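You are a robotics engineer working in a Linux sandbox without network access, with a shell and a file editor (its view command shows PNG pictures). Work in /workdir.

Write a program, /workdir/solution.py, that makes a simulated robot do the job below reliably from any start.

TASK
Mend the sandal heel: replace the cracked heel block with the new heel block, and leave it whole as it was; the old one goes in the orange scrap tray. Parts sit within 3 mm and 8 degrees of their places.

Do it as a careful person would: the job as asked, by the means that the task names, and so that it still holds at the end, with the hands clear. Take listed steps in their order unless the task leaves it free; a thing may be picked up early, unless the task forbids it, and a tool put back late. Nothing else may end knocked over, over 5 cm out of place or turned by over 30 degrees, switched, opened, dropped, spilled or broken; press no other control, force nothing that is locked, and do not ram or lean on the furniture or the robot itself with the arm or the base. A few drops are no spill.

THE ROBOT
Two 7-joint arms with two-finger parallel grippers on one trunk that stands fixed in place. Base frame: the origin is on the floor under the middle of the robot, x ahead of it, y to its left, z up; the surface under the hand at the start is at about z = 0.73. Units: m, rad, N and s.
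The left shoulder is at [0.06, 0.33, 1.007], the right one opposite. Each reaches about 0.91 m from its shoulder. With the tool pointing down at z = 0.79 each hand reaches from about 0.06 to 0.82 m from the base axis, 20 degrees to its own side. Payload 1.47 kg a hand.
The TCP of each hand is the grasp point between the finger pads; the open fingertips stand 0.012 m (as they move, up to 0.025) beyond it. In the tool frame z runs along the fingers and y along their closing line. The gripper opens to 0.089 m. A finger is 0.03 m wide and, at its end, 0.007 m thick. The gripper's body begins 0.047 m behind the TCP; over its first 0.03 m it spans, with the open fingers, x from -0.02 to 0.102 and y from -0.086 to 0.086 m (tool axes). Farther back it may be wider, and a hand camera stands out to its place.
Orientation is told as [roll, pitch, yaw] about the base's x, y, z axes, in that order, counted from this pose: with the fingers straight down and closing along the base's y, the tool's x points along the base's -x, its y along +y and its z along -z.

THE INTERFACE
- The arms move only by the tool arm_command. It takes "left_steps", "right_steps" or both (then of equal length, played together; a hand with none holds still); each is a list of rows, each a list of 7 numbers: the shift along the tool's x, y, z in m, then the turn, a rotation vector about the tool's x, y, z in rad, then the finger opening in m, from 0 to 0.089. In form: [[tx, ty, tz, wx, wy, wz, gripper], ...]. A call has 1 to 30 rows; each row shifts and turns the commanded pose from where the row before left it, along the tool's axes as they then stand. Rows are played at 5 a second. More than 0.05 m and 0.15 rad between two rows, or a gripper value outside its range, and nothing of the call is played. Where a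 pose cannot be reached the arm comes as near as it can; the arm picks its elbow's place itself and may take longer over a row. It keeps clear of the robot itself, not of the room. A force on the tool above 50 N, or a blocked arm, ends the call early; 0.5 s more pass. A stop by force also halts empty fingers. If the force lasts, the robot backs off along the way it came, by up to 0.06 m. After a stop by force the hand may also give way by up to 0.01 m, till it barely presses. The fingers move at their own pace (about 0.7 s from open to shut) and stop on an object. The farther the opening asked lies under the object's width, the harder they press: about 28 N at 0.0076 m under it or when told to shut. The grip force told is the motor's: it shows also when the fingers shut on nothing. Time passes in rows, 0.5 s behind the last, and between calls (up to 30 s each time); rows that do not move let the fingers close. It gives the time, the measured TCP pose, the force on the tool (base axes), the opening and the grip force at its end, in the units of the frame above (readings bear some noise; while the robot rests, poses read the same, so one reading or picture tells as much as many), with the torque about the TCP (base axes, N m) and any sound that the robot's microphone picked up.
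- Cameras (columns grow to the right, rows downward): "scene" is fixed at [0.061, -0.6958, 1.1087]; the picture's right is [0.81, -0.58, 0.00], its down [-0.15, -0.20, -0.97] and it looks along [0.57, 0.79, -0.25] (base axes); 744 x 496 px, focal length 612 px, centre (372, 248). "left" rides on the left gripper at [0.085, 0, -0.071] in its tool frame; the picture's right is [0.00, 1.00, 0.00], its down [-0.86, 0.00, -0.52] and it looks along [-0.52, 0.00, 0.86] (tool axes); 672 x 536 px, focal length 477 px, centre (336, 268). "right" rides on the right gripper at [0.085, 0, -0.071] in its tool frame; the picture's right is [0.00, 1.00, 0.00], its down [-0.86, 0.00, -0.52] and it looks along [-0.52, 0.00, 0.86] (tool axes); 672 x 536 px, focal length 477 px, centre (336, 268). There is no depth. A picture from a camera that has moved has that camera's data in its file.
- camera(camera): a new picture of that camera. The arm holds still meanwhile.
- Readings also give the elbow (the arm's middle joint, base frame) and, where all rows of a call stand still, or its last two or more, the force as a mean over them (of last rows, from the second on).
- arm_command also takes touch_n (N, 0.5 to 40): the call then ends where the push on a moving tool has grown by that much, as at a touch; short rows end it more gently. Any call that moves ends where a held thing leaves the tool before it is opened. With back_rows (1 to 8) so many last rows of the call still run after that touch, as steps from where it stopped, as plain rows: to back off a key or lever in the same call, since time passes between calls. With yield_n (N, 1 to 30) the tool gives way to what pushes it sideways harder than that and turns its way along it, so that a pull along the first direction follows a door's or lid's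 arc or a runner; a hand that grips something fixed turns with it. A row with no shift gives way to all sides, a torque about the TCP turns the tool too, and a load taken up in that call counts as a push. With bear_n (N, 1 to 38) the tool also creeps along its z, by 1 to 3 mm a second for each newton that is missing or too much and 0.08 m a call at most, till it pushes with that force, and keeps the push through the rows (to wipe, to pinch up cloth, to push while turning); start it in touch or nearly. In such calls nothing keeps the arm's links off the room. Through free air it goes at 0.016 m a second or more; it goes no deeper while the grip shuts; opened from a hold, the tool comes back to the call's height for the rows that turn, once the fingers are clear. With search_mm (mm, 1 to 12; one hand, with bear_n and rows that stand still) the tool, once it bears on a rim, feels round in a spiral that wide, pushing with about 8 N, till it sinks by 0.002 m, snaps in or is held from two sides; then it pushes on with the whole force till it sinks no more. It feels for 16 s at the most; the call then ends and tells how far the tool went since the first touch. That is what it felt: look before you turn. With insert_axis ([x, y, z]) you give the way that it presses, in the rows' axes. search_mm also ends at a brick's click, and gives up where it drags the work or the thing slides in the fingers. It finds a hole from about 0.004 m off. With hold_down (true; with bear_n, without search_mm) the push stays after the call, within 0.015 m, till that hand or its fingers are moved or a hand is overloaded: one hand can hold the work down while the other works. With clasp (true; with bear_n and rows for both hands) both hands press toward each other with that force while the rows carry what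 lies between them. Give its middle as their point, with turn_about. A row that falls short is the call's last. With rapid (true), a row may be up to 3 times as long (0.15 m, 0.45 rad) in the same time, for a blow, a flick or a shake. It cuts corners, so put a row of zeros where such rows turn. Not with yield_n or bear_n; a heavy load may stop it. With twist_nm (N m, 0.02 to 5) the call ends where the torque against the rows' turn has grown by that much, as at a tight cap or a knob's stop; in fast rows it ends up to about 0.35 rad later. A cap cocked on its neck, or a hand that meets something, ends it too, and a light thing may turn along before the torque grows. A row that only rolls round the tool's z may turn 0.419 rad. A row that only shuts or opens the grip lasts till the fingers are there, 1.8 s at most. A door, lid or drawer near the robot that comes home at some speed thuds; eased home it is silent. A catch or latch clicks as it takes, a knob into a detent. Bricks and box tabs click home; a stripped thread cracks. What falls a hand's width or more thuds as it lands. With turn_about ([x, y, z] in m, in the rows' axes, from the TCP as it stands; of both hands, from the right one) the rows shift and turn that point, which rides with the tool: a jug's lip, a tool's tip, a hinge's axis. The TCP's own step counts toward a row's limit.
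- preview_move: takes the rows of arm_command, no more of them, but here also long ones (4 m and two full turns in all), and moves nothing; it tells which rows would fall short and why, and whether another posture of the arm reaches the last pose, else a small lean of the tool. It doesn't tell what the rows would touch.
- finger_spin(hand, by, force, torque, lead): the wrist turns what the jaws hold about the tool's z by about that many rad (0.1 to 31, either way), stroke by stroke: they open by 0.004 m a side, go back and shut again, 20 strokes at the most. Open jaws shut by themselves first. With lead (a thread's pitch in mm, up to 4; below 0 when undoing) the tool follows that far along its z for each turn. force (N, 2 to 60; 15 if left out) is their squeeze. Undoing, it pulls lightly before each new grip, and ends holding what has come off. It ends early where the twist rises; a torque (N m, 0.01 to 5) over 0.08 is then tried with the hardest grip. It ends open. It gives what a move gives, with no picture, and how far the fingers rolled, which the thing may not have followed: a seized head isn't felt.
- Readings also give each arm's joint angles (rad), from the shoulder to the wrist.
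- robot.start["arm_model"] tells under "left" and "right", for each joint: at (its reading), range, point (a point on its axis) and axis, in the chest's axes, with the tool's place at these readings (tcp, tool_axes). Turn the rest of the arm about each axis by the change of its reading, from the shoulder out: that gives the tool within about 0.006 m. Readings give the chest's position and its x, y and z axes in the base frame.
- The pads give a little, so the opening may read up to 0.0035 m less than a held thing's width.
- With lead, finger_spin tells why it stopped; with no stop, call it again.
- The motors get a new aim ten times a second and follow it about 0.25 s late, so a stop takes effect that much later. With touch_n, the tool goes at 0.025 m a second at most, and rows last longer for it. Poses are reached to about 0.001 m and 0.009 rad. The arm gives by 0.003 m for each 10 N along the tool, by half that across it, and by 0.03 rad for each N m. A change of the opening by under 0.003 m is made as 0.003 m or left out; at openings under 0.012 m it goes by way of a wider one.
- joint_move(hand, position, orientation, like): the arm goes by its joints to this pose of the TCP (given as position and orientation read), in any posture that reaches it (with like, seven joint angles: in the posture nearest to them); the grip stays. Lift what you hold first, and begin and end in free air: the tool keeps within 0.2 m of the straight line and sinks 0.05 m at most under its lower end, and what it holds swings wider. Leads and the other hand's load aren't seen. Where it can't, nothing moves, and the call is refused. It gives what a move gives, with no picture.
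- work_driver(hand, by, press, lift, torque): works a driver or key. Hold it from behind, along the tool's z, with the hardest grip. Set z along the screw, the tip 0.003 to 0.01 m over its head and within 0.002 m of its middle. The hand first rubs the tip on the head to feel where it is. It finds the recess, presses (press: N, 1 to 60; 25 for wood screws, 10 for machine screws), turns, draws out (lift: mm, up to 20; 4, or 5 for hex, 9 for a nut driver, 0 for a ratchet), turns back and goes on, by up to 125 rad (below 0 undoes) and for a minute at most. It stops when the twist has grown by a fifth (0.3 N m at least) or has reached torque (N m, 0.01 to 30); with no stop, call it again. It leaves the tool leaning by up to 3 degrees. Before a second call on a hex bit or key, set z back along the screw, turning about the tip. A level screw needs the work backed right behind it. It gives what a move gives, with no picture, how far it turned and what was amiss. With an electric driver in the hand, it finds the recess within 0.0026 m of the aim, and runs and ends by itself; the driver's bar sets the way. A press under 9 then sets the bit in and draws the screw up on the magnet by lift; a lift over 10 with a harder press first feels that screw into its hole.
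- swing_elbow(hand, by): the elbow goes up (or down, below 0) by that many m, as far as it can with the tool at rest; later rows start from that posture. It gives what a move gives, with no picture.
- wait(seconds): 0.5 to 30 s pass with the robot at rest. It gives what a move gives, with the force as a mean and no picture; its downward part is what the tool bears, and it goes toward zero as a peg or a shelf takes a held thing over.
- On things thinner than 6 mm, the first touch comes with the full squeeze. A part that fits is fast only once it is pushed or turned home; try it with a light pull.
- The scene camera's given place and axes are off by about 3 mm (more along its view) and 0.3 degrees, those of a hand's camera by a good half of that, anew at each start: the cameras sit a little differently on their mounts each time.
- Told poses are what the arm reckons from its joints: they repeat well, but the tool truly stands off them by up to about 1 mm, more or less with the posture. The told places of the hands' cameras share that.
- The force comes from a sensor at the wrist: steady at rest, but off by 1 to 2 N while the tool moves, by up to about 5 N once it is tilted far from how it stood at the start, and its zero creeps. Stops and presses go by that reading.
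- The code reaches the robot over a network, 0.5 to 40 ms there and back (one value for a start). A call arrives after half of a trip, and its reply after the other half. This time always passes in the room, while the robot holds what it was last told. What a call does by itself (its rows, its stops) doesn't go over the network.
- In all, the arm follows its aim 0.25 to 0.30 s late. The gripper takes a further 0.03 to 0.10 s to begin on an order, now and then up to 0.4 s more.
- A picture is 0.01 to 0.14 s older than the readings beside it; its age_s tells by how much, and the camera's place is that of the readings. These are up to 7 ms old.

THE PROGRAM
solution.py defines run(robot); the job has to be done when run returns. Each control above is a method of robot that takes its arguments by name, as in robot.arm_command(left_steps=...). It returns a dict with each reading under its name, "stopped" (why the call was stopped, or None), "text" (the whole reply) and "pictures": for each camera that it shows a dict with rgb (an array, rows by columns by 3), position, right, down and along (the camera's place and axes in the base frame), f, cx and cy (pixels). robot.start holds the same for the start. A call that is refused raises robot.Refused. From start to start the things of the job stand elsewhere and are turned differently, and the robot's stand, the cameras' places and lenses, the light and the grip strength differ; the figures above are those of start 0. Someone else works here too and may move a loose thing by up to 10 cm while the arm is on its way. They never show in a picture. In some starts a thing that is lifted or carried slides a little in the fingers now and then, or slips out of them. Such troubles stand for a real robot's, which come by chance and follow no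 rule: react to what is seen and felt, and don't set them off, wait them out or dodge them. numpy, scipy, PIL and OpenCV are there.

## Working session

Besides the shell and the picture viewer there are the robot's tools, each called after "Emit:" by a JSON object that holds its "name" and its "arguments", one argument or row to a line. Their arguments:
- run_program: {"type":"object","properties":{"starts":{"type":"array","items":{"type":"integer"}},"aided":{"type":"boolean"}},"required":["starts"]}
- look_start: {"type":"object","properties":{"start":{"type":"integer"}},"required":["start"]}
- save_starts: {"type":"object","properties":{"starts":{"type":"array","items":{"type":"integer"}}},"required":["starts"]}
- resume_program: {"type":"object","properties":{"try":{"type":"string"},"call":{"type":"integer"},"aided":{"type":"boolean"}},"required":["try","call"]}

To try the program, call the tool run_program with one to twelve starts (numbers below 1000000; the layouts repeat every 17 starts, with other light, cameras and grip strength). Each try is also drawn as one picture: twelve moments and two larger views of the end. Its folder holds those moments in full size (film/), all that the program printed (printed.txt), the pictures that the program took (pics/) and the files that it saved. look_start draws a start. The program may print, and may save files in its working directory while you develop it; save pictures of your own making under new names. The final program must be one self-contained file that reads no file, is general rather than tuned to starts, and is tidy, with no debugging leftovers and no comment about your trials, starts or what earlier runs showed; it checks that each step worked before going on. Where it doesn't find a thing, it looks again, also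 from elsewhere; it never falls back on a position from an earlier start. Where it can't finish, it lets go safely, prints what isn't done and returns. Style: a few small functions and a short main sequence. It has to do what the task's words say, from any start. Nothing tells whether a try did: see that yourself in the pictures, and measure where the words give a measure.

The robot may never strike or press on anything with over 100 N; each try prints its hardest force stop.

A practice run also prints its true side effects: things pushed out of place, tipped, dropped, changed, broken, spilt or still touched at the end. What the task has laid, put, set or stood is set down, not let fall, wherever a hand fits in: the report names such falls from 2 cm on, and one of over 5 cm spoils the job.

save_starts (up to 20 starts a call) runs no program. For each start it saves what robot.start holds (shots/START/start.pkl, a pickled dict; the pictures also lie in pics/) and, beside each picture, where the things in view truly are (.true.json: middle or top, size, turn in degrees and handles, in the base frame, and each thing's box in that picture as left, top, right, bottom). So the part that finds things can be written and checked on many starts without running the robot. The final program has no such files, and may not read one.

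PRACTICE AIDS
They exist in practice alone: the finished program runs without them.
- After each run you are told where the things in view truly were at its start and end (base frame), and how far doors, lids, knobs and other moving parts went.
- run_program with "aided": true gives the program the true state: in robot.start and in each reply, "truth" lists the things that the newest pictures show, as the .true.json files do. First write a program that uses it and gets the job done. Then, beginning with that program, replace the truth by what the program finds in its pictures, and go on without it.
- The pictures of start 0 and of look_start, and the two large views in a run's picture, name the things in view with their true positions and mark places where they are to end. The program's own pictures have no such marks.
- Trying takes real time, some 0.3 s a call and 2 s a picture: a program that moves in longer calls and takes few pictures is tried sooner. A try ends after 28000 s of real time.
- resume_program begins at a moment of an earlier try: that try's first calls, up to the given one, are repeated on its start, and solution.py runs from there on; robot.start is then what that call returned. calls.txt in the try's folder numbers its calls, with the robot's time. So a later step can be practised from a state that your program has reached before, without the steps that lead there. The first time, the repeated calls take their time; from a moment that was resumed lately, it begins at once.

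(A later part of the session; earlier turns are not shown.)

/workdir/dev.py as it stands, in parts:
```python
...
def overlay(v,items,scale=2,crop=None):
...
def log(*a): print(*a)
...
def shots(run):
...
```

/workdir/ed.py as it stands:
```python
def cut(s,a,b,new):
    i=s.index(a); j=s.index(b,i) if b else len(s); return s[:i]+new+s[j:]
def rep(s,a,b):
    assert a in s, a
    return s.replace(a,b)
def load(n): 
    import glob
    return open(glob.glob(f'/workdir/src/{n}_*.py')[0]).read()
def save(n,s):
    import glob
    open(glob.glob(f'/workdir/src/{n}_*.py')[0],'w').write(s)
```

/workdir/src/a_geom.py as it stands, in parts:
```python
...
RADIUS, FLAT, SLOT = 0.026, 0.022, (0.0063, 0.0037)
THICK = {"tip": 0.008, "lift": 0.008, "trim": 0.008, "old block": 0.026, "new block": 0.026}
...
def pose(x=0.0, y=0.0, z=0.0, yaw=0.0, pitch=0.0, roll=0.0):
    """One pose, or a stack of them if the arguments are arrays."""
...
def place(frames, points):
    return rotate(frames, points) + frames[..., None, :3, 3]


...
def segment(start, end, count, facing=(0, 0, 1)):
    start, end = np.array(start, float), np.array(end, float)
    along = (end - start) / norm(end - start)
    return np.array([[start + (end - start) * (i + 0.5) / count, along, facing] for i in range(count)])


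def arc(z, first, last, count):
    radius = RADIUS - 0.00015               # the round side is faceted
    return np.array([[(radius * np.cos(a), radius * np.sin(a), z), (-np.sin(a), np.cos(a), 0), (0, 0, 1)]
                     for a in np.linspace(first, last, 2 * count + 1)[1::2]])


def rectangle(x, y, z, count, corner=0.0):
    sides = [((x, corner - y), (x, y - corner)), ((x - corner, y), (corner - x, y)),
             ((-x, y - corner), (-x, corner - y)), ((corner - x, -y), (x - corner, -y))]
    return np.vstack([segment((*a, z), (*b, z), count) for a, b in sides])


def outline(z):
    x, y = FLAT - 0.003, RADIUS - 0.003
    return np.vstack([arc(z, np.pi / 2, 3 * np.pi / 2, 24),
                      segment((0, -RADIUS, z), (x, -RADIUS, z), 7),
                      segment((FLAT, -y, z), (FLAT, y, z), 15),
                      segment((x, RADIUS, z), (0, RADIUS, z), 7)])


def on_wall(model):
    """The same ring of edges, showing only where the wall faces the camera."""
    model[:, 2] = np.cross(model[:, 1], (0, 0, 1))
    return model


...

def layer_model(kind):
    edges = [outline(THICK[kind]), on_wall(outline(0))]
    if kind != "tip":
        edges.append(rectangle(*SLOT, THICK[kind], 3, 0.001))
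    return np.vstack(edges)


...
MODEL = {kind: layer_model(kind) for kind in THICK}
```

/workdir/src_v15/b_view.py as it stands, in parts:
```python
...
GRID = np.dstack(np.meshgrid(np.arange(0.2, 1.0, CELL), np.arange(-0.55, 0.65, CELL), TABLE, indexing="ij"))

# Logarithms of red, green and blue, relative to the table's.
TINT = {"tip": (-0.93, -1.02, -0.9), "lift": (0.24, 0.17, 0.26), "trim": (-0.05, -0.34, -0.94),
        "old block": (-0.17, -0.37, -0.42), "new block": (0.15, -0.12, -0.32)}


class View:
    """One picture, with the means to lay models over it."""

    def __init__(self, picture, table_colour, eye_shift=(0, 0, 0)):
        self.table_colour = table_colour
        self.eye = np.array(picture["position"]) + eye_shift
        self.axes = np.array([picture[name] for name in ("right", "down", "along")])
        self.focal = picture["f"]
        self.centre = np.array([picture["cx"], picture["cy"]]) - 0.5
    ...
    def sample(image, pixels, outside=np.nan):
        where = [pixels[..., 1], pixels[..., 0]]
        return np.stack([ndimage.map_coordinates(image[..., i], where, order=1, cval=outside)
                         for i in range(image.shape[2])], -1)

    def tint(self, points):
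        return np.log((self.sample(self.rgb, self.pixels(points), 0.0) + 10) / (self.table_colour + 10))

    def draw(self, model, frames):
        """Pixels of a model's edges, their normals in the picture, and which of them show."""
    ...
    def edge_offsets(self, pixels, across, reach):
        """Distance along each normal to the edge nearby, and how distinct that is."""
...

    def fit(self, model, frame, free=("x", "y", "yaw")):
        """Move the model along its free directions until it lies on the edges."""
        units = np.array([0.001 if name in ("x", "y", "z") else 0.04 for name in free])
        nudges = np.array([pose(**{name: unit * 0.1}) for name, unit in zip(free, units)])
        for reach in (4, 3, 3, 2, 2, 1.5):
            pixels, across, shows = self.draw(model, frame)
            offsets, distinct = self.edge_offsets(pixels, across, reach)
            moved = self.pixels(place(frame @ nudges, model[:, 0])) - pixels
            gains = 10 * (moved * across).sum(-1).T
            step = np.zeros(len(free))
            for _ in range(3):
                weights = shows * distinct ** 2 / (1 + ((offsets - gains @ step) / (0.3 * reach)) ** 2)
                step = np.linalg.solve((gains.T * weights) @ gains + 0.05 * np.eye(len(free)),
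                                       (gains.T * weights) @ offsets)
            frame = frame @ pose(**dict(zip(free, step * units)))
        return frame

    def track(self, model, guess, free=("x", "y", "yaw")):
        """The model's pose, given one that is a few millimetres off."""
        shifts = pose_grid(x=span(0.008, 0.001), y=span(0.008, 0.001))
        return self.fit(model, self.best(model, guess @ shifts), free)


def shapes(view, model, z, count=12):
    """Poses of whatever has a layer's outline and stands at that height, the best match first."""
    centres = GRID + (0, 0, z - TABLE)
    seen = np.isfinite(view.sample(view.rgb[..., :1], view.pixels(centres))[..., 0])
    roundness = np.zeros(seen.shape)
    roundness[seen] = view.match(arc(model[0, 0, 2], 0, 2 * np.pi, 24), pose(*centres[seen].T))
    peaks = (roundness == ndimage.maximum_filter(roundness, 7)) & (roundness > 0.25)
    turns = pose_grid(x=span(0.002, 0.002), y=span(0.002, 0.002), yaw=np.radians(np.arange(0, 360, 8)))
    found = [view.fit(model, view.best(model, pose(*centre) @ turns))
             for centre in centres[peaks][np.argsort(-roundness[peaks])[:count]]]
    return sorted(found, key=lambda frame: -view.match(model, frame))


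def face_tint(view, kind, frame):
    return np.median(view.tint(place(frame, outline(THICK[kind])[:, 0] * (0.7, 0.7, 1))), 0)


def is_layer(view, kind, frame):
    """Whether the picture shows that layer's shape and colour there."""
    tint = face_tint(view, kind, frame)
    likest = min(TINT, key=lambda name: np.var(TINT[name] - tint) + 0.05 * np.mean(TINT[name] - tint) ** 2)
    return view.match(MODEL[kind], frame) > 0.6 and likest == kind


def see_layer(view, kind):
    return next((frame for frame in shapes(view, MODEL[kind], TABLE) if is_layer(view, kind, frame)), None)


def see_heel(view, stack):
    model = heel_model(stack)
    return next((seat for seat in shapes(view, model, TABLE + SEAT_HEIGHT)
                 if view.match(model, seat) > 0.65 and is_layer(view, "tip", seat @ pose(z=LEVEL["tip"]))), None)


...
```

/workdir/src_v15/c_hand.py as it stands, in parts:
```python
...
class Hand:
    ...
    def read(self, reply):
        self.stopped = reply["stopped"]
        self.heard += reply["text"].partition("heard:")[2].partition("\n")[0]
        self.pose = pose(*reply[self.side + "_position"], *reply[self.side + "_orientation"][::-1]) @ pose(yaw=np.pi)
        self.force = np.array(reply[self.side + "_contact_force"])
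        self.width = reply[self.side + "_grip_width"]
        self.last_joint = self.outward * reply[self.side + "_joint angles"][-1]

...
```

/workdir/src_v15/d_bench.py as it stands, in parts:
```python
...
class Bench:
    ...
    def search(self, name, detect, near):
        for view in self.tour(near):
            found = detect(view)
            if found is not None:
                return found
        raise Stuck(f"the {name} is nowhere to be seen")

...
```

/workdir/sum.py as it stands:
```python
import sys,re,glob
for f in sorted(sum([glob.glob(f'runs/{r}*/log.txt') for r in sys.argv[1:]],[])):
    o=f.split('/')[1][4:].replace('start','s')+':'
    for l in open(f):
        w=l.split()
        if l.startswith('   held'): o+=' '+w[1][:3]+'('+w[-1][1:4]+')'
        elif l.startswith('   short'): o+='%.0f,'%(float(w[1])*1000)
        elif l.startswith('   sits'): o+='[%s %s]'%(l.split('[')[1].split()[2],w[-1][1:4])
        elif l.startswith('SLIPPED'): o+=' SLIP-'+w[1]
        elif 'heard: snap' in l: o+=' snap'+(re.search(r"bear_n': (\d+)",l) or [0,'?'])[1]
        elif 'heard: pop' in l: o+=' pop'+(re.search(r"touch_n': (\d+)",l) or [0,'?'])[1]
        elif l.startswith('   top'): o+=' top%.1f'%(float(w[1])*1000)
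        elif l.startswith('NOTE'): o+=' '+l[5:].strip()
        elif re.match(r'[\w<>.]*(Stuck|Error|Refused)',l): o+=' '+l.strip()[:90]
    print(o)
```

Emit:
{"name": "run_program", "arguments": {
  "starts": [36,37,38,40,41,44,46,47,48,49],
  "aided": true
}}

```text
start 36: the program ran to its end; ended at 73 s after 46 calls; force stops 0; side effects: none; picture: runs/017_start36/film.png
truly, at the start (base frame, m): new heel block middle [0.537, 0.259, 0.743], turned 115.0 degrees; heel trim middle [0.61, 0.132, 0.848], turned -90.0 degrees; heel lift middle [0.61, 0.132, 0.856], turned -90.0 degrees; heel tip middle [0.61, 0.132, 0.865], turned -90.0 degrees; cracked heel block middle [0.61, 0.132, 0.831], turned -90.0 degrees; orange scrap tray top [0.57, -0.195, 0.734], turned -90.0 degrees; lasted sandal middle [0.61, 0.042, 0.804], turned -90.0 degrees; scrap tray middle [0.57, -0.195, 0.745], turned -90.0 degrees; heeling cradle middle [0.61, 0.045, 0.777], turned -90.0 degrees
truly, at the end (base frame, m): new heel block middle [0.609, 0.082, 0.841], turned -78.0 degrees; heel trim middle [0.61, 0.133, 0.848], turned -90.0 degrees; heel lift middle [0.61, 0.133, 0.856], turned -90.0 degrees; heel tip middle [0.61, 0.133, 0.865], turned -90.0 degrees; cracked heel block middle [0.61, 0.133, 0.831], turned -90.0 degrees; lasted sandal middle [0.61, 0.042, 0.804], turned -90.0 degrees; heel leaflet middle [0.858, 0.173, 0.863], turned -95.0 degrees; heeling cradle middle [0.61, 0.045, 0.777], turned -90.0 degrees; thumb nut middle [0.655, 0.35, 0.738], turned 180.0 degrees; letter l slug middle [0.59, 0.355, 0.742], turned -90.0 degrees; letter i slug middle [0.53, 0.355, 0.742], turned -90.0 degrees; letter r slug middle [0.59, 0.405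, 0.742], turned -90.0 degrees; thumb nut middle [0.655, 0.41, 0.738], turned 180.0 degrees; figure seven slug middle [0.53, 0.405, 0.742], turned -90.0 degrees; scrap tray middle [0.57, -0.195, 0.745], turned -90.0 degrees

start 37: the program ran to its end; ended at 198 s after 168 calls; force stops 0; side effects: wj heel old was dropped, not set down; picture: runs/017_start37/film.png
truly, at the start (base frame, m): new heel block middle [0.398, 0.127, 0.743], turned 169.0 degrees; heel trim middle [0.66, 0.082, 0.848], turned -90.0 degrees; heel lift middle [0.66, 0.082, 0.856], turned -90.0 degrees; heel tip middle [0.66, 0.082, 0.865], turned -90.0 degrees; cracked heel block middle [0.66, 0.082, 0.831], turned -90.0 degrees; orange scrap tray top [0.62, -0.245, 0.734], turned -90.0 degrees; lasted sandal middle [0.66, -0.008, 0.804], turned -90.0 degrees; scrap tray middle [0.62, -0.245, 0.745], turned -90.0 degrees; heeling cradle middle [0.66, -0.005, 0.777], turned -90.0 degrees; letter i slug middle [0.58, 0.305, 0.742], turned -90.0 degrees; figure seven slug middle [0.58, 0.355, 0.742], turned -90.0 degrees; letter l slug middle [0.64, 0.305, 0.742], turned -90.0 degrees; letter r slug middle [0.64, 0.355, 0.742], turned -90.0 degrees
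truly, at the end (base frame, m): new heel block middle [0.664, 0.271, 0.743], turned -175.0 degrees; heel trim middle [0.785, 0.144, 0.734], turned 49.0 degrees; heel lift middle [0.43, 0.023, 0.734], turned 159.0 degrees; heel tip middle [0.709, 0.034, 0.746], turned -88.0 degrees; cracked heel block middle [0.438, 0.078, 0.754], turned 60.0 degrees; lasted sandal middle [0.66, -0.007, 0.804], turned -90.0 degrees; heeling cradle middle [0.66, -0.005, 0.777], turned -90.0 degrees; heel leaflet middle [0.917, 0.244, 0.863], turned -91.0 degrees; letter l slug middle [0.64, 0.305, 0.742], turned -89.0 degrees; thumb nut middle [0.715, 0.318, 0.738], turned -177.0 degrees; letter i slug middle [0.58, 0.305, 0.742], turned -90.0 degrees; letter r slug middle [0.64, 0.355, 0.742], turned -90.0 degrees; thumb nut middle [0.705, 0.36, 0.738], turned 180.0 degrees; figure seven slug middle [0.58, 0.355, 0.742], turned -90.0 degrees; scrap tray middle [0.62, -0.245, 0.745], turned -90.0 degrees; type holder middle [0.721, 0.497, 0.753], turned -90.0 degrees

start 38: the program ran to its end; ended at 202 s after 159 calls; force stops 0; side effects: wj heel old was dropped, not set down; picture: runs/017_start38/film.png
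truly, at the start (base frame, m): new heel block middle [0.532, 0.118, 0.743], turned -65.0 degrees; heel trim middle [0.66, 0.183, 0.848], turned -90.0 degrees; heel lift middle [0.66, 0.183, 0.856], turned -90.0 degrees; heel tip middle [0.66, 0.183, 0.865], turned -90.0 degrees; cracked heel block middle [0.66, 0.182, 0.831], turned -90.0 degrees; orange scrap tray top [0.62, -0.145, 0.734], turned -90.0 degrees; lasted sandal middle [0.66, 0.092, 0.804], turned -90.0 degrees; scrap tray middle [0.62, -0.145, 0.745], turned -90.0 degrees; heeling cradle middle [0.66, 0.095, 0.777], turned -90.0 degrees; letter i slug middle [0.58, 0.405, 0.742], turned -90.0 degrees
truly, at the end (base frame, m): new heel block middle [0.74, 0.364, 0.743], turned -132.0 degrees; heel trim middle [0.374, 0.18, 0.734], turned 114.0 degrees; heel lift middle [0.647, 0.239, 0.741], turned 95.0 degrees; heel tip middle [0.696, 0.357, 0.751], turned -179.0 degrees; cracked heel block middle [0.531, 0.168, 0.755], turned -42.0 degrees; lasted sandal middle [0.66, 0.093, 0.804], turned -90.0 degrees; heel leaflet middle [0.893, 0.248, 0.863], turned -89.0 degrees; heeling cradle middle [0.66, 0.095, 0.777], turned -90.0 degrees; thumb nut middle [0.705, 0.4, 0.738], turned -180.0 degrees; letter l slug middle [0.64, 0.405, 0.742], turned -90.0 degrees; letter i slug middle [0.58, 0.405, 0.742], turned -90.0 degrees; letter r slug middle [0.64, 0.455, 0.742], turned -90.0 degrees; thumb nut middle [0.705, 0.46, 0.738], turned -180.0 degrees; scrap tray middle [0.62, -0.145, 0.745], turned -90.0 degrees

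start 40: the program ran to its end; ended at 171 s after 136 calls; force stops 0; side effects: none; picture: runs/017_start40/film.png
truly, at the start (base frame, m): new heel block middle [0.603, 0.241, 0.743], turned -50.0 degrees; heel trim middle [0.61, 0.132, 0.848], turned -90.0 degrees; heel lift middle [0.61, 0.132, 0.856], turned -90.0 degrees; heel tip middle [0.61, 0.132, 0.865], turned -90.0 degrees; cracked heel block middle [0.61, 0.132, 0.831], turned -90.0 degrees; orange scrap tray top [0.57, -0.195, 0.734], turned -90.0 degrees; lasted sandal middle [0.61, 0.042, 0.804], turned -90.0 degrees; scrap tray middle [0.57, -0.195, 0.745], turned -90.0 degrees; heeling cradle middle [0.61, 0.045, 0.777], turned -90.0 degrees; letter i slug middle [0.53, 0.355, 0.742], turned -90.0 degrees
truly, at the end (base frame, m): new heel block middle [0.751, 0.236, 0.743], turned -5.0 degrees; heel trim middle [0.602, 0.085, 0.83], turned -108.0 degrees; heel lift middle [0.749, 0.316, 0.734], turned 72.0 degrees; heel tip middle [0.788, 0.132, 0.754], turned -94.0 degrees; cracked heel block middle [0.61, 0.133, 0.831], turned -90.0 degrees; orange scrap tray top [0.57, -0.195, 0.734], turned -90.0 degrees; lasted sandal middle [0.61, 0.043, 0.804], turned -90.0 degrees; heeling cradle middle [0.61, 0.045, 0.777], turned -90.0 degrees; thumb nut middle [0.655, 0.35, 0.738], turned 180.0 degrees; letter l slug middle [0.59, 0.355, 0.742], turned -90.0 degrees; heel leaflet middle [0.879, 0.277, 0.863], turned -89.0 degrees; letter i slug middle [0.53, 0.355, 0.742], turned -90.0 degrees; letter r slug middle [0.59, 0.405, 0.742], turned -90.0 degrees; thumb nut middle [0.655, 0.41, 0.738], turned 180.0 degrees; scrap tray middle [0.57, -0.195, 0.745], turned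 -90.0 degrees

start 41: the program ran to its end; ended at 191 s after 154 calls; force stops 0; side effects: wj heel old was dropped, not set down; picture: runs/017_start41/film.png
truly, at the start (base frame, m): new heel block middle [0.587, 0.244, 0.743], turned 75.0 degrees; heel trim middle [0.61, 0.132, 0.848], turned -90.0 degrees; heel lift middle [0.61, 0.132, 0.856], turned -90.0 degrees; heel tip middle [0.61, 0.132, 0.865], turned -90.0 degrees; cracked heel block middle [0.61, 0.132, 0.831], turned -90.0 degrees; orange scrap tray top [0.57, -0.195, 0.734], turned -90.0 degrees; lasted sandal middle [0.61, 0.042, 0.804], turned -90.0 degrees; scrap tray middle [0.57, -0.195, 0.745], turned -90.0 degrees; heeling cradle middle [0.61, 0.045, 0.777], turned -90.0 degrees
truly, at the end (base frame, m): new heel block middle [0.589, 0.256, 0.743], turned 56.0 degrees; heel trim middle [0.695, 0.157, 0.734], turned -100.0 degrees; heel lift middle [0.715, 0.055, 0.75], turned 90.0 degrees; heel tip middle [0.728, 0.203, 0.745], turned 73.0 degrees; cracked heel block middle [0.533, 0.076, 0.756], turned 33.0 degrees; lasted sandal middle [0.61, 0.043, 0.804], turned -90.0 degrees; heel leaflet middle [0.84, 0.191, 0.863], turned -99.0 degrees; heeling cradle middle [0.61, 0.045, 0.777], turned -90.0 degrees; thumb nut middle [0.655, 0.35, 0.738], turned 180.0 degrees; letter l slug middle [0.59, 0.355, 0.742], turned -90.0 degrees; letter i slug middle [0.53, 0.355, 0.742], turned -90.0 degrees; letter r slug middle [0.59, 0.405, 0.742], turned -90.0 degrees; thumb nut middle [0.655, 0.41, 0.738], turned 180.0 degrees; scrap tray middle [0.57, -0.195, 0.745], turned -90.0 degrees

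start 44: the program ran to its end; ended at 63 s after 42 calls; force stops 0; side effects: none; picture: runs/017_start44/film.png
truly, at the start (base frame, m): new heel block middle [0.483, 0.226, 0.743], turned 138.0 degrees; heel trim middle [0.66, 0.083, 0.848], turned -90.0 degrees; heel lift middle [0.66, 0.083, 0.856], turned -90.0 degrees; heel tip middle [0.66, 0.083, 0.865], turned -90.0 degrees; cracked heel block middle [0.66, 0.082, 0.831], turned -90.0 degrees; orange scrap tray top [0.62, -0.245, 0.734], turned -90.0 degrees
truly, at the end (base frame, m): new heel block middle [0.661, 0.041, 0.848], turned -91.0 degrees; heel trim middle [0.66, 0.083, 0.848], turned -90.0 degrees; heel lift middle [0.66, 0.083, 0.856], turned -90.0 degrees; heel tip middle [0.66, 0.083, 0.865], turned -90.0 degrees; cracked heel block middle [0.66, 0.083, 0.831], turned -90.0 degrees; orange scrap tray top [0.62, -0.245, 0.734], turned -90.0 degrees; lasted sandal middle [0.66, -0.008, 0.804], turned -90.0 degrees; heeling cradle middle [0.66, -0.005, 0.777], turned -90.0 degrees; thumb nut middle [0.705, 0.3, 0.738], turned -180.0 degrees; heel leaflet middle [0.922, 0.233, 0.863], turned -93.0 degrees; letter l slug middle [0.64, 0.305, 0.742], turned -90.0 degrees; letter i slug middle [0.58, 0.305, 0.742], turned -90.0 degrees; letter r slug middle [0.64, 0.355, 0.742], turned -90.0 degrees; thumb nut middle [0.705, 0.36, 0.738], turned -180.0 degrees; figure seven slug middle [0.58, 0.355, 0.742], turned -90.0 degrees; scrap tray middle [0.62, -0.245, 0.745], turned -90.0 degrees

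start 46: the program ran to its end; ended at 210 s after 164 calls; force stops 0; side effects: wj heel old was dropped, not set down; picture: runs/017_start46/film.png
truly, at the start (base frame, m): new heel block middle [0.475, 0.172, 0.743], turned 63.0 degrees; heel trim middle [0.66, 0.182, 0.848], turned -90.0 degrees; heel lift middle [0.66, 0.182, 0.856], turned -90.0 degrees; heel tip middle [0.66, 0.182, 0.865], turned -90.0 degrees; cracked heel block middle [0.66, 0.182, 0.831], turned -90.0 degrees; orange scrap tray top [0.62, -0.145, 0.734], turned -90.0 degrees; lasted sandal middle [0.66, 0.092, 0.804], turned -90.0 degrees; scrap tray middle [0.62, -0.145, 0.745], turned -90.0 degrees; letter i slug middle [0.58, 0.405, 0.742], turned -90.0 degrees; heeling cradle middle [0.66, 0.095, 0.777], turned -90.0 degrees
truly, at the end (base frame, m): new heel block middle [0.666, 0.263, 0.743], turned -115.0 degrees; heel trim middle [0.352, 0.124, 0.734], turned 30.0 degrees; heel lift middle [0.762, 0.166, 0.734], turned -72.0 degrees; heel tip middle [0.661, 0.251, 0.76], turned -77.0 degrees; cracked heel block middle [0.805, 0.224, 0.743], turned -146.0 degrees; orange scrap tray top [0.62, -0.145, 0.734], turned -90.0 degrees; lasted sandal middle [0.66, 0.093, 0.804], turned -90.0 degrees; heeling cradle middle [0.66, 0.095, 0.777], turned -90.0 degrees; thumb nut middle [0.705, 0.4, 0.738], turned 180.0 degrees; letter l slug middle [0.64, 0.405, 0.742], turned -90.0 degrees; heel leaflet middle [0.925, 0.352, 0.863], turned -88.0 degrees; letter i slug middle [0.58, 0.405, 0.742], turned -90.0 degrees; letter r slug middle [0.64, 0.455, 0.742], turned -90.0 degrees; thumb nut middle [0.705, 0.46, 0.738], turned 180.0 degrees; figure seven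 slug middle [0.58, 0.455, 0.742], turned -90.0 degrees; scrap tray middle [0.62, -0.145, 0.745], turned -90.0 degrees

start 47: the program ran to its end; ended at 63 s after 43 calls; force stops 0; side effects: none; picture: runs/017_start47/film.png
truly, at the start (base frame, m): new heel block middle [0.486, 0.186, 0.743], turned 141.0 degrees; heel trim middle [0.66, 0.182, 0.848], turned -90.0 degrees; heel lift middle [0.66, 0.182, 0.856], turned -90.0 degrees; heel tip middle [0.66, 0.182, 0.865], turned -90.0 degrees; cracked heel block middle [0.66, 0.182, 0.831], turned -90.0 degrees; orange scrap tray top [0.62, -0.145, 0.734], turned -90.0 degrees; letter i slug middle [0.58, 0.405, 0.742], turned -90.0 degrees; figure seven slug middle [0.58, 0.455, 0.742], turned -90.0 degrees; letter l slug middle [0.64, 0.405, 0.742], turned -90.0 degrees; letter r slug middle [0.64, 0.455, 0.742], turned -90.0 degrees; lasted sandal middle [0.66, 0.092, 0.804], turned -90.0 degrees; scrap tray middle [0.62, -0.145, 0.745], turned -90.0 degrees; thumb nut middle [0.705, 0.4, 0.738], turned 180.0 degrees; keeper plate middle [0.575, 0.597, 0.734], turned -90.0 degrees; thumb nut middle [0.705, 0.46, 0.738], turned 180.0 degrees; heeling cradle middle [0.66, 0.095, 0.777], turned -90.0 degrees
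truly, at the end (base frame, m): new heel block middle [0.655, 0.132, 0.853], turned -84.0 degrees; heel trim middle [0.66, 0.182, 0.848], turned -90.0 degrees; heel lift middle [0.66, 0.183, 0.856], turned -90.0 degrees; heel tip middle [0.66, 0.182, 0.865], turned -90.0 degrees; cracked heel block middle [0.66, 0.182, 0.831], turned -90.0 degrees; lasted sandal middle [0.66, 0.092, 0.804], turned -90.0 degrees; heeling cradle middle [0.66, 0.095, 0.777], turned -90.0 degrees; heel leaflet middle [0.924, 0.277, 0.863], turned -86.0 degrees; thumb nut middle [0.705, 0.4, 0.738], turned 180.0 degrees; letter l slug middle [0.64, 0.405, 0.742], turned -90.0 degrees; letter i slug middle [0.58, 0.405, 0.742], turned -90.0 degrees; letter r slug middle [0.64, 0.455, 0.742], turned -90.0 degrees; thumb nut middle [0.705, 0.46, 0.738], turned 180.0 degrees; figure seven slug middle [0.58, 0.455, 0.742], turned -90.0 degrees; scrap tray middle [0.62, -0.145, 0.745], turned -90.0 degrees

start 48: the program ran to its end; ended at 190 s after 152 calls; force stops 0; side effects: wj heel old was dropped, not set down; picture: runs/017_start48/film.png
truly, at the start (base frame, m): new heel block middle [0.497, 0.208, 0.743], turned -99.0 degrees; heel trim middle [0.61, 0.232, 0.848], turned -90.0 degrees; heel lift middle [0.61, 0.232, 0.856], turned -90.0 degrees; heel tip middle [0.61, 0.232, 0.865], turned -90.0 degrees; cracked heel block middle [0.61, 0.232, 0.831], turned -90.0 degrees; orange scrap tray top [0.57, -0.095, 0.734], turned -90.0 degrees; lasted sandal middle [0.61, 0.142, 0.804], turned -90.0 degrees; letter i slug middle [0.53, 0.455, 0.742], turned -90.0 degrees; heeling cradle middle [0.61, 0.145, 0.777], turned -90.0 degrees; scrap tray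 middle [0.57, -0.095, 0.745], turned -90.0 degrees; letter l slug middle [0.59, 0.455, 0.742], turned -90.0 degrees; figure seven slug middle [0.53, 0.505, 0.742], turned -90.0 degrees
truly, at the end (base frame, m): new heel block middle [0.499, 0.258, 0.743], turned -98.0 degrees; heel trim middle [0.658, 0.287, 0.741], turned 173.0 degrees; heel lift middle [0.57, 0.289, 0.741], turned -67.0 degrees; heel tip middle [0.76, 0.231, 0.734], turned -128.0 degrees; cracked heel block middle [0.682, 0.323, 0.748], turned -88.0 degrees; lasted sandal middle [0.61, 0.143, 0.804], turned -90.0 degrees; heeling cradle middle [0.61, 0.145, 0.777], turned -90.0 degrees; thumb nut middle [0.655, 0.45, 0.738], turned 180.0 degrees; letter l slug middle [0.59, 0.455, 0.742], turned -90.0 degrees; letter i slug middle [0.53, 0.455, 0.742], turned -90.0 degrees; heel leaflet middle [0.88, 0.398, 0.863], turned -90.0 degrees; letter r slug middle [0.59, 0.505, 0.742], turned -90.0 degrees; thumb nut middle [0.655, 0.51, 0.738], turned 180.0 degrees; figure seven slug middle [0.53, 0.505, 0.742], turned -90.0 degrees; scrap tray middle [0.57, -0.095, 0.745], turned -90.0 degrees

start 49: the program ran to its end; ended at 63 s after 42 calls; force stops 0; side effects: none; picture: runs/017_start49/film.png
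truly, at the start (base frame, m): new heel block middle [0.592, 0.219, 0.743], turned -90.0 degrees; heel trim middle [0.61, 0.132, 0.848], turned -90.0 degrees; heel lift middle [0.61, 0.132, 0.856], turned -90.0 degrees; heel tip middle [0.61, 0.132, 0.865], turned -90.0 degrees; cracked heel block middle [0.61, 0.132, 0.831], turned -90.0 degrees; orange scrap tray top [0.57, -0.195, 0.734], turned -90.0 degrees; lasted sandal middle [0.61, 0.042, 0.804], turned -90.0 degrees; scrap tray middle [0.57, -0.195, 0.745], turned -90.0 degrees; heeling cradle middle [0.61, 0.045, 0.777], turned -90.0 degrees
truly, at the end (base frame, m): new heel block middle [0.597, 0.126, 0.883], turned -91.0 degrees; heel trim middle [0.61, 0.132, 0.848], turned -90.0 degrees; heel lift middle [0.61, 0.132, 0.856], turned -90.0 degrees; heel tip middle [0.61, 0.132, 0.865], turned -90.0 degrees; cracked heel block middle [0.61, 0.132, 0.831], turned -90.0 degrees; orange scrap tray top [0.57, -0.195, 0.734], turned -90.0 degrees; lasted sandal middle [0.61, 0.042, 0.804], turned -90.0 degrees; heel leaflet middle [0.858, 0.203, 0.863], turned -88.0 degrees; heeling cradle middle [0.61, 0.045, 0.777], turned -90.0 degrees; thumb nut middle [0.655, 0.35, 0.738], turned 180.0 degrees; letter l slug middle [0.59, 0.355, 0.742], turned -90.0 degrees; letter i slug middle [0.53, 0.355, 0.742], turned -90.0 degrees; letter r slug middle [0.59, 0.405, 0.742], turned -90.0 degrees; thumb nut middle [0.655, 0.41, 0.738], turned 180.0 degrees; figure seven slug middle [0.53, 0.405, 0.742], turned -90.0 degrees; scrap tray middle [0.57, -0.195, 0.745], turned -90.0 degrees
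```

```bash
cd /workdir && python3 sum.py 017
```

```text
s36: new block [ 49  -1 111] tilt 23
s37: new block [-191    4   13] tilt 180 pop15 tip [46 49 15] tilt 0 lift [  57 -229    4] tilt 0 trim [-63 126   4] tilt 180 old block [   4 -221   24] tilt 90
s38: new block [-183   80   14] tilt 0 pop15 tip [-176   37   21] tilt 50 lift [-58 -12  11] tilt 163 trim [   0 -285    5] tilt 180 old block [  10 -130   24] tilt 90
s40: new block [-105  141   13] tilt 180 pop15 tip [ -2 178  23] tilt 55 lift [-185  139    4] tilt 0 trim [ 47  -7 100] tilt 20
s41: SLIP-new new block [-126  -21   13] tilt 0 pop15 tip [-72 119  16] tilt 150 lift [ 75 106  20] tilt 40 trim [-27  86   4] tilt 180 old block [ 54 -76  26] tilt 90
s44: new block [ 40   0 118] tilt 79
s46: new block [-83   6  12] tilt 180 pop15 tip [-71   1  29] tilt 0 lift [ 14 102   3] tilt 180 trim [  56 -308    3] tilt 180 old block [-44 146  11] tilt 0
s47: new block [ 49  -5 123] tilt 41
s48: SLIP-new new block [ -27 -111   12] tilt 0 pop15 tip [  0 150   3] tilt 180 lift [-58 -40  10] tilt 164 trim [-50  55  11] tilt 161 old block [-92  72  17] tilt 167
s49: new block [  5 -13 153] tilt 0
```

```bash
cd /workdir && cat > ds.py <<'E'
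from dev import *
def pairs():
    out=[]
    for run in sorted(glob.glob('runs/01[67]_*')):
        S=[s for s in shots(run) if s['who']=='look>look']
        m=re.search(r'calib \[([^|]*)\| (\S+)',open(run+'/log.txt').read()); seat=pose(*np.array(m.group(1).split(),float)/1000,np.radians(float(m.group(2))))
        notes=re.findall(r'NOTE (.*?) \[',open(run+'/log.txt').read())
        for i,k in enumerate(notes):
            for j in (0,2):
                a,b=S[4*i+j:4*i+j+2]; T=S[4*i]['T']|S[4*i+1]['T']|S[4*i+2]['T']|S[4*i+3]['T']
                out.append(dict(name=run[14:]+'-'+k[:4]+str(j),kind=k,a=a,b=b,t=T[k],T=T,seat=seat))
    return out
E
cat > t12.py <<'E'
from ds import *
f=lambda t:'(%.2f %.2f %.2f)'%(t[0],t[0]-t[1],t[1]-t[2])
for k in THICK:
  print(k)
  for p in pairs():
    if p['kind']!=k or p['name'][-1]!=('2' if p['t']['centre'][0]>p['seat'][0,3]-0.02 else '0'): continue
    o=p['name']+' t%d '%p['t']['tilt']
    for s in (p['a'],p['b']):
        v=s['view'](); ring=arc(0,0,6.28,12)[:,0]*0.4
        o+=f(np.median(v.tint(ring+p['t']['centre']),0))
    if k=='tip': o+=' sole'+f(np.median(v.tint(place(p['seat'],ring+(0.07,0,0.02))),0))+f(np.median(v.tint(place(p['seat'],ring+(0.13,0,0.045))),0))+' plate'+f(np.median(v.tint(place(p['seat'],ring*0.4+(0.0,0.04,-0.077))),0))+str(v.table_colour)
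    print('  ',o)
E
python3 t12.py
```

```text
tip
   35-tip2 t14 (-0.72 0.09 -0.13)(-0.67 0.09 -0.11) sole(-0.51 0.12 -0.08)(-2.75 0.06 -0.11) plate(-0.72 -0.01 -0.22)[147. 157. 139.]
   43-tip2 t160 (-1.24 0.09 -0.13)(-1.23 0.09 -0.13) sole(-0.67 0.12 -0.08)(-2.90 0.03 -0.16) plate(-0.92 -0.00 -0.22)[172. 177. 149.]
   37-tip2 t0 (-1.17 0.09 -0.12)(-1.19 0.08 -0.10) sole(-0.65 0.12 -0.08)(-2.94 0.01 -0.12) plate(-0.90 -0.01 -0.21)[179. 181. 159.]
   38-tip2 t50 (-1.05 0.09 -0.11)(-1.06 0.07 -0.10) sole(-0.74 0.12 -0.07)(-3.01 0.01 -0.13) plate(-0.83 -0.01 -0.19)[193. 195. 170.]
   40-tip2 t55 (-2.95 0.09 -0.08)(-2.95 0.09 -0.08) sole(-0.59 0.11 -0.07)(-2.95 0.09 -0.08) plate(-0.78 -0.01 -0.21)[181. 198. 182.]
   41-tip2 t150 (-1.03 0.10 -0.13)(-0.87 0.09 -0.13) sole(-0.53 0.12 -0.09)(-2.87 0.08 -0.06) plate(-0.96 -0.03 -0.22)[166. 181. 170.]
   46-tip2 t0 (-0.81 0.08 -0.11)(-0.81 0.08 -0.12) sole(-0.69 0.11 -0.07)(-3.04 0.04 -0.14) plate(-0.89 -0.01 -0.22)[199. 207. 178.]
   48-tip2 t180 (-0.94 0.09 -0.12)(-0.97 0.09 -0.12) sole(-0.80 0.13 -0.07)(-2.97 0.04 -0.08) plate(-1.01 -0.00 -0.21)[185. 193. 177.]
lift
   43-lift2 t158 (0.31 0.07 -0.10)(0.31 0.07 -0.10)
   37-lift0 t0 (0.30 0.05 -0.10)(0.34 0.05 -0.10)
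   38-lift2 t163 (-0.21 0.31 0.62)(0.26 0.01 -0.10)
   40-lift2 t0 (-2.95 0.09 -0.08)(0.22 0.07 -0.08)
   41-lift2 t40 (0.28 0.08 -0.08)(0.38 0.08 -0.07)
   46-lift2 t180 (0.24 0.04 -0.13)(0.24 0.04 -0.14)
   48-lift0 t164 (0.21 0.07 -0.09)(0.20 0.06 -0.09)
trim
   43-trim2 t158 (-0.50 0.31 0.60)(-0.00 0.28 0.64)
   37-trim2 t180 (0.32 0.04 -0.11)(0.26 0.22 0.56)
   38-trim0 t180 (0.26 0.01 -0.05)(0.26 0.01 0.13)
   40-trim2 t20 (-0.36 0.31 0.64)(0.12 0.20 0.60)
   41-trim2 t180 (0.27 0.25 0.56)(-0.05 0.29 0.63)
   46-trim0 t180 (0.24 0.04 -0.14)(-1.03 0.05 -0.02)
   48-trim2 t161 (0.26 0.21 0.53)(0.21 0.18 0.46)
old block
   43-old 2 t0 (-2.90 0.03 -0.16)(-0.11 0.21 0.07)
   37-old 0 t90 (-0.34 0.24 0.11)(-0.30 0.28 0.13)
   38-old 0 t90 (-0.56 0.28 0.22)(-0.38 0.25 0.11)
   41-old 0 t90 (-0.26 0.25 0.10)(0.02 0.22 0.11)
   46-old 2 t0 (-0.20 0.22 0.07)(-0.19 0.22 0.08)
   48-old 2 t167 (-0.41 0.25 0.10)(-0.27 0.24 0.08)
new block
   43-new 0 t180 (0.23 0.24 0.15)(0.20 0.28 0.15)
   36-new 2 t23 (0.06 0.31 0.25)(0.22 0.23 0.22)
   37-new 2 t180 (0.10 0.31 0.26)(0.17 0.30 0.25)
   38-new 2 t0 (-3.01 0.01 -0.13)(0.08 0.28 0.18)
   40-new 2 t180 (0.12 0.26 0.15)(0.18 0.25 0.17)
   41-new 0 t0 (-0.00 0.32 0.20)(-0.06 0.31 0.21)
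   44-new 2 t79 (0.15 0.30 0.28)(0.30 0.29 0.27)
   46-new 2 t180 (0.02 0.31 0.23)(0.21 0.30 0.24)
   47-new 2 t41 (0.00 0.34 0.30)(0.04 0.35 0.33)
   48-new 0 t0 (0.03 0.31 0.22)(0.19 0.27 0.21)
   49-new 2 t0 (-0.02 0.30 0.22)(0.20 0.24 0.14)
```

```bash
cd /workdir && cat > t13.py <<'E'
from ds import *
T=dict(TINT); T['old block']=(-0.3,-0.53,-0.62); T['new block']=(0.05,-0.25,-0.48)
T|={'table':(-0.15,-0.15,-0.15),'sole':(-0.62,-0.74,-0.665),'cradle':(-0.9,-0.89,-0.67),'tray':(0.1,-0.6,-1.2)}
COL=np.array([(0,0,0),(255,255,255),(255,255,0),(255,0,0),(0,255,0),(128,160,128),(120,80,120),(0,0,255),(255,128,0)],np.uint8)
ims=[]
for p in pairs():
    if p['name'] not in ('43-new 2','37-old 0','41-old 0','41-old 2','48-old 2','38-old 0'): continue
    v=p['a']['view']()
    t=np.log((cv2.GaussianBlur(v.rgb,(0,0),1.5)+10)/(v.table_colour+10))
    d=t[:,:,None]-np.array(list(T.values()))
    c=np.argmin(d.var(-1)+0.005*d.mean(-1)**2,-1)
    ims.append(np.hstack([v.rgb.astype(np.uint8),COL[c]])[:400])
Image.fromarray(np.vstack([np.hstack(ims[i:i+2]) for i in (0,2,4)])).resize((1792,800)).save('o.png')
E
python3 t13.py
```

```text
(no output)
```

View /workdir/o.png

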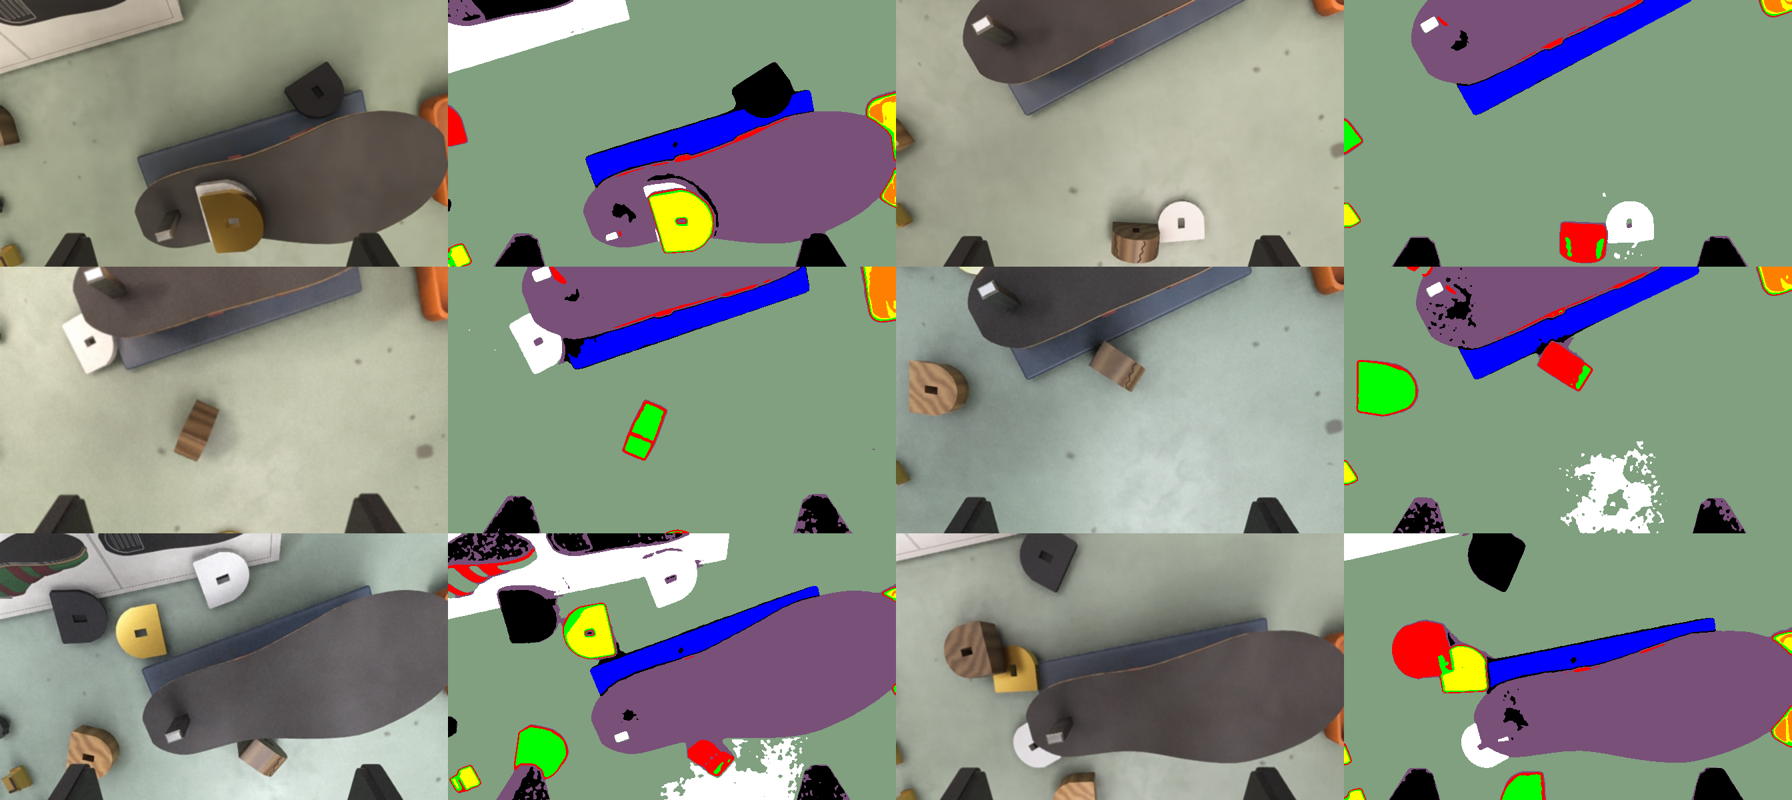

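```bash
cd /workdir && python3 - <<'E'
from ed import *
s=load('a')
s=rep(s,'''def layer_model(kind):''','''def solid_model(kind):
    """A layer's edges about its middle, whichever way up it lies."""
    half = THICK[kind] / 2
    face = np.vstack([outline(half), on_wall(outline(half))[::2], rectangle(*SLOT, half, 1),
                      segment((FLAT, RADIUS, -half), (FLAT, RADIUS, half), 1 + int(half / 0.004), (1, 0, 0)),
                      segment((FLAT, RADIUS, -half), (FLAT, RADIUS, half), 1 + int(half / 0.004), (0, 1, 0))])
    return np.vstack([face, face * (1, -1, -1)])


def layer_model(kind):''')
save('a',s)
s=load('b')
s=cut(s,"# Logarithms of red","class View",'''# Logarithms of red, green and blue, relative to the table's.
TINT = {"tip": (-0.95, -1.04, -0.92), "lift": (0.26, 0.19, 0.28), "trim": (-0.05, -0.32, -0.91),
        "block": (-0.1, -0.36, -0.52), "table": (-0.1, -0.1, -0.1), "sole": (-0.62, -0.74, -0.665),
        "cradle": (-0.9, -0.89, -0.67), "tray": (0.1, -0.5, -1.1)}


def has_colour(kind, tints):
    off = tints[..., None, :] - np.array(list(TINT.values()))
    return np.argmin(off.var(-1) + 0.005 * off.mean(-1) ** 2, -1) == list(TINT).index(kind.split()[-1])


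''')
s=cut(s,"    def fit(self","    def track(",'''    def misfit(self, model, frame, nudges, reach):
        """For each edge point: how far off it is, how each nudge moves it, and how much it counts."""
        pixels, across, shows = self.draw(model, frame)
        offsets, distinct = self.edge_offsets(pixels, across, reach)
        moved = self.pixels(place(frame @ nudges, model[:, 0])) - pixels
        return offsets, (moved * across).sum(-1).T, shows * distinct ** 2

    def fit(self, model, frame, free=("x", "y", "yaw")):
        """Move the model along its free directions until it lies on the edges."""
        units = np.array([0.0001 if name in ("x", "y", "z") else 0.004 for name in free])
        nudges = np.array([pose(**{name: unit}) for name, unit in zip(free, units)])
        for reach in (4, 3, 3, 2, 2, 1.5):
            offsets, gains, trust = self.misfit(model, frame, nudges, reach)
            step = np.zeros(len(free))
            for _ in range(3):
                weighted = gains.T * trust / (1 + ((offsets - gains @ step) / (0.3 * reach)) ** 2)
                step = np.linalg.solve(weighted @ gains + 0.0005 * np.eye(len(free)), weighted @ offsets)
            frame = frame @ pose(**dict(zip(free, step * units)))
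        return frame

''')
s=rep(s,"def shapes(view",'''class Stereo(View):
    """Two pictures that are matched and fitted as one."""

    def __init__(self, views):
        self.views = views

    def match(self, model, frames):
        return np.mean([view.match(model, frames) for view in self.views], 0)

    def misfit(self, *state):
        return map(np.concatenate, zip(*[view.misfit(*state) for view in self.views]))


def shapes(view''')
s=cut(s,"def is_layer(","def see_layer(",'''def is_layer(view, kind, frame):
    """Whether the picture shows that layer's shape and colour there."""
    return view.match(MODEL[kind], frame) > 0.6 and has_colour(kind, face_tint(view, kind, frame))


''')
s=rep(s,"def see_heel(",'''def see_fallen(pair, kind, others):
    """The middle of a layer that may lie anyhow, away from the other layers' middles."""
    masks = [has_colour(kind, view.tints()).astype(np.float32) for view in pair.views]
    model, random = solid_model(kind), np.random.default_rng(0)

    def coloured(points, blur):
        return np.min([view.sample(cv2.GaussianBlur(mask, (0, 0), blur)[..., None], view.pixels(points), 0.0)[..., 0]
                       for view, mask in zip(pair.views, masks)], 0)

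    def merit(frames):
        inside = coloured(place(frames, 0.8 * model[::6, 0]), 2).mean(-1)
        beside = coloured(place(frames, 1.25 * outline(0)[::3, 0]), 2).mean(-1)
        return pair.match(model[::2], frames) + inside - 0.6 * beside * np.abs(frames[..., 2, 2])

    points = (GRID[::3, ::3, None] + np.arange(0.005, 0.16, 0.012)[:, None] * (0, 0, 1)).reshape(-1, 3)
    points = points[norm(points[:, None] - others, axis=-1).min(1) > 0.02]
    points = points[np.argsort(0.5 * coloured(points, 40) - coloured(points, 12))[:100]]
    tilts = [0.15, 0.4, 0.7, 1.0] + [1.3, np.pi / 2] * 2 * (THICK[kind] > 0.02)
    size = (len(points), 200)
    tries = (pose(*points.T)[:, None] @ pose(yaw=random.uniform(0, 7, size), pitch=random.choice(tilts, size))
             @ pose(yaw=random.uniform(0, 7, size)))
    for count, spread in zip((80, 60, 40, 25, 16, 10, 6, 6), (1, 1, 0.8, 0.6, 0.5, 0.4, 0.25, 0.2)):
        merits = merit(tries)
        frames = tries[np.arange(len(tries)), merits.argmax(1)][np.argsort(-merits.max(1))[:count]]
        steps = random.normal(0, spread, (6, count, 100)) * np.linspace(0, 1, 100) ** 0.5
        tries = pose(*(steps[:3].T * (0.003, 0.003, 0.006)).T) @ frames[:, None] @ pose(0, 0, 0, *(steps[3:].T * (0.5, 0.25, 0.25)).T)
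    frames = np.array([pair.fit(model, frame, ("x", "y", "z", "yaw", "pitch", "roll")) for frame in frames])
    best = frames[np.argmax(merit(frames))]
    return best, merit(best), pair.match(model, best)


def see_heel(''')
s=rep(s,'''    def tint(self, points):''','''    def tints(self):
        return np.log((cv2.GaussianBlur(self.rgb, (0, 0), 1.5) + 10) / (self.table_colour + 10))

    def tint(self, points):''')
save('b',s)
E
cat > t14.py <<'E'
from ds import *
from multiprocessing import Pool
P=pairs()
def one(i):
    p=P[i]; a,b=p['a']['view'](),p['b']['view'](); k=p['kind']
    c=np.array(p['t']['centre']); px=[v.pixels(c) for v in (a,b)]
    vis=all(35<q[0]<637 and 35<q[1]<500 for q in px)
    t0=time.time(); f,m,e=see_fallen(Stereo([a,b]),k,np.array([[0,0,0]]+[t['centre'] for q,t in p['T'].items() if q!=k and q in THICK and 'block' in q and 'block' in k]))
    mid=(f@pose(-0.002))[:3,3]; tilt=np.degrees(np.arccos(abs(f[2,2]))); tt=min(p['t']['tilt'],180-p['t']['tilt'])
    ok=norm(mid-c)<0.006 and abs(tilt-tt)<7
    im=overlay(a,[(solid_model(k),f)],2,130).copy(); cv2.putText(im,p['name'],(2,12),0,0.45,(255,255,0))
    return m,'%-9s %s %s merit %.2f edge %.2f err %s tilt %.0f/%.0f %.0fs'%(p['name'],'vis' if vis else '   ','OK ' if ok else 'BAD',m,e,np.round((mid-c)*1000).astype(int),tilt,tt,time.time()-t0),im,(vis or m>1.3) and not ok
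R=sorted(Pool(2).map(one,range(len(P))),key=lambda r:-r[0])
for r in R:
    if r[0]>1.2 or r[3]: print(r[1])
ims=[r[2] for r in R if r[3]][:18]; ims+=[ims[0]*0]*(-len(ims)%6)
Image.fromarray(np.vstack([np.hstack(ims[i:i+6]) for i in range(0,len(ims),6)])).save('o.png')
E
OMP_NUM_THREADS=1 python3 t14.py
```

```text
Still running in the background as job /tmp/bash_jobs.1000/6270c5f33ad6 (pid 4031).
```

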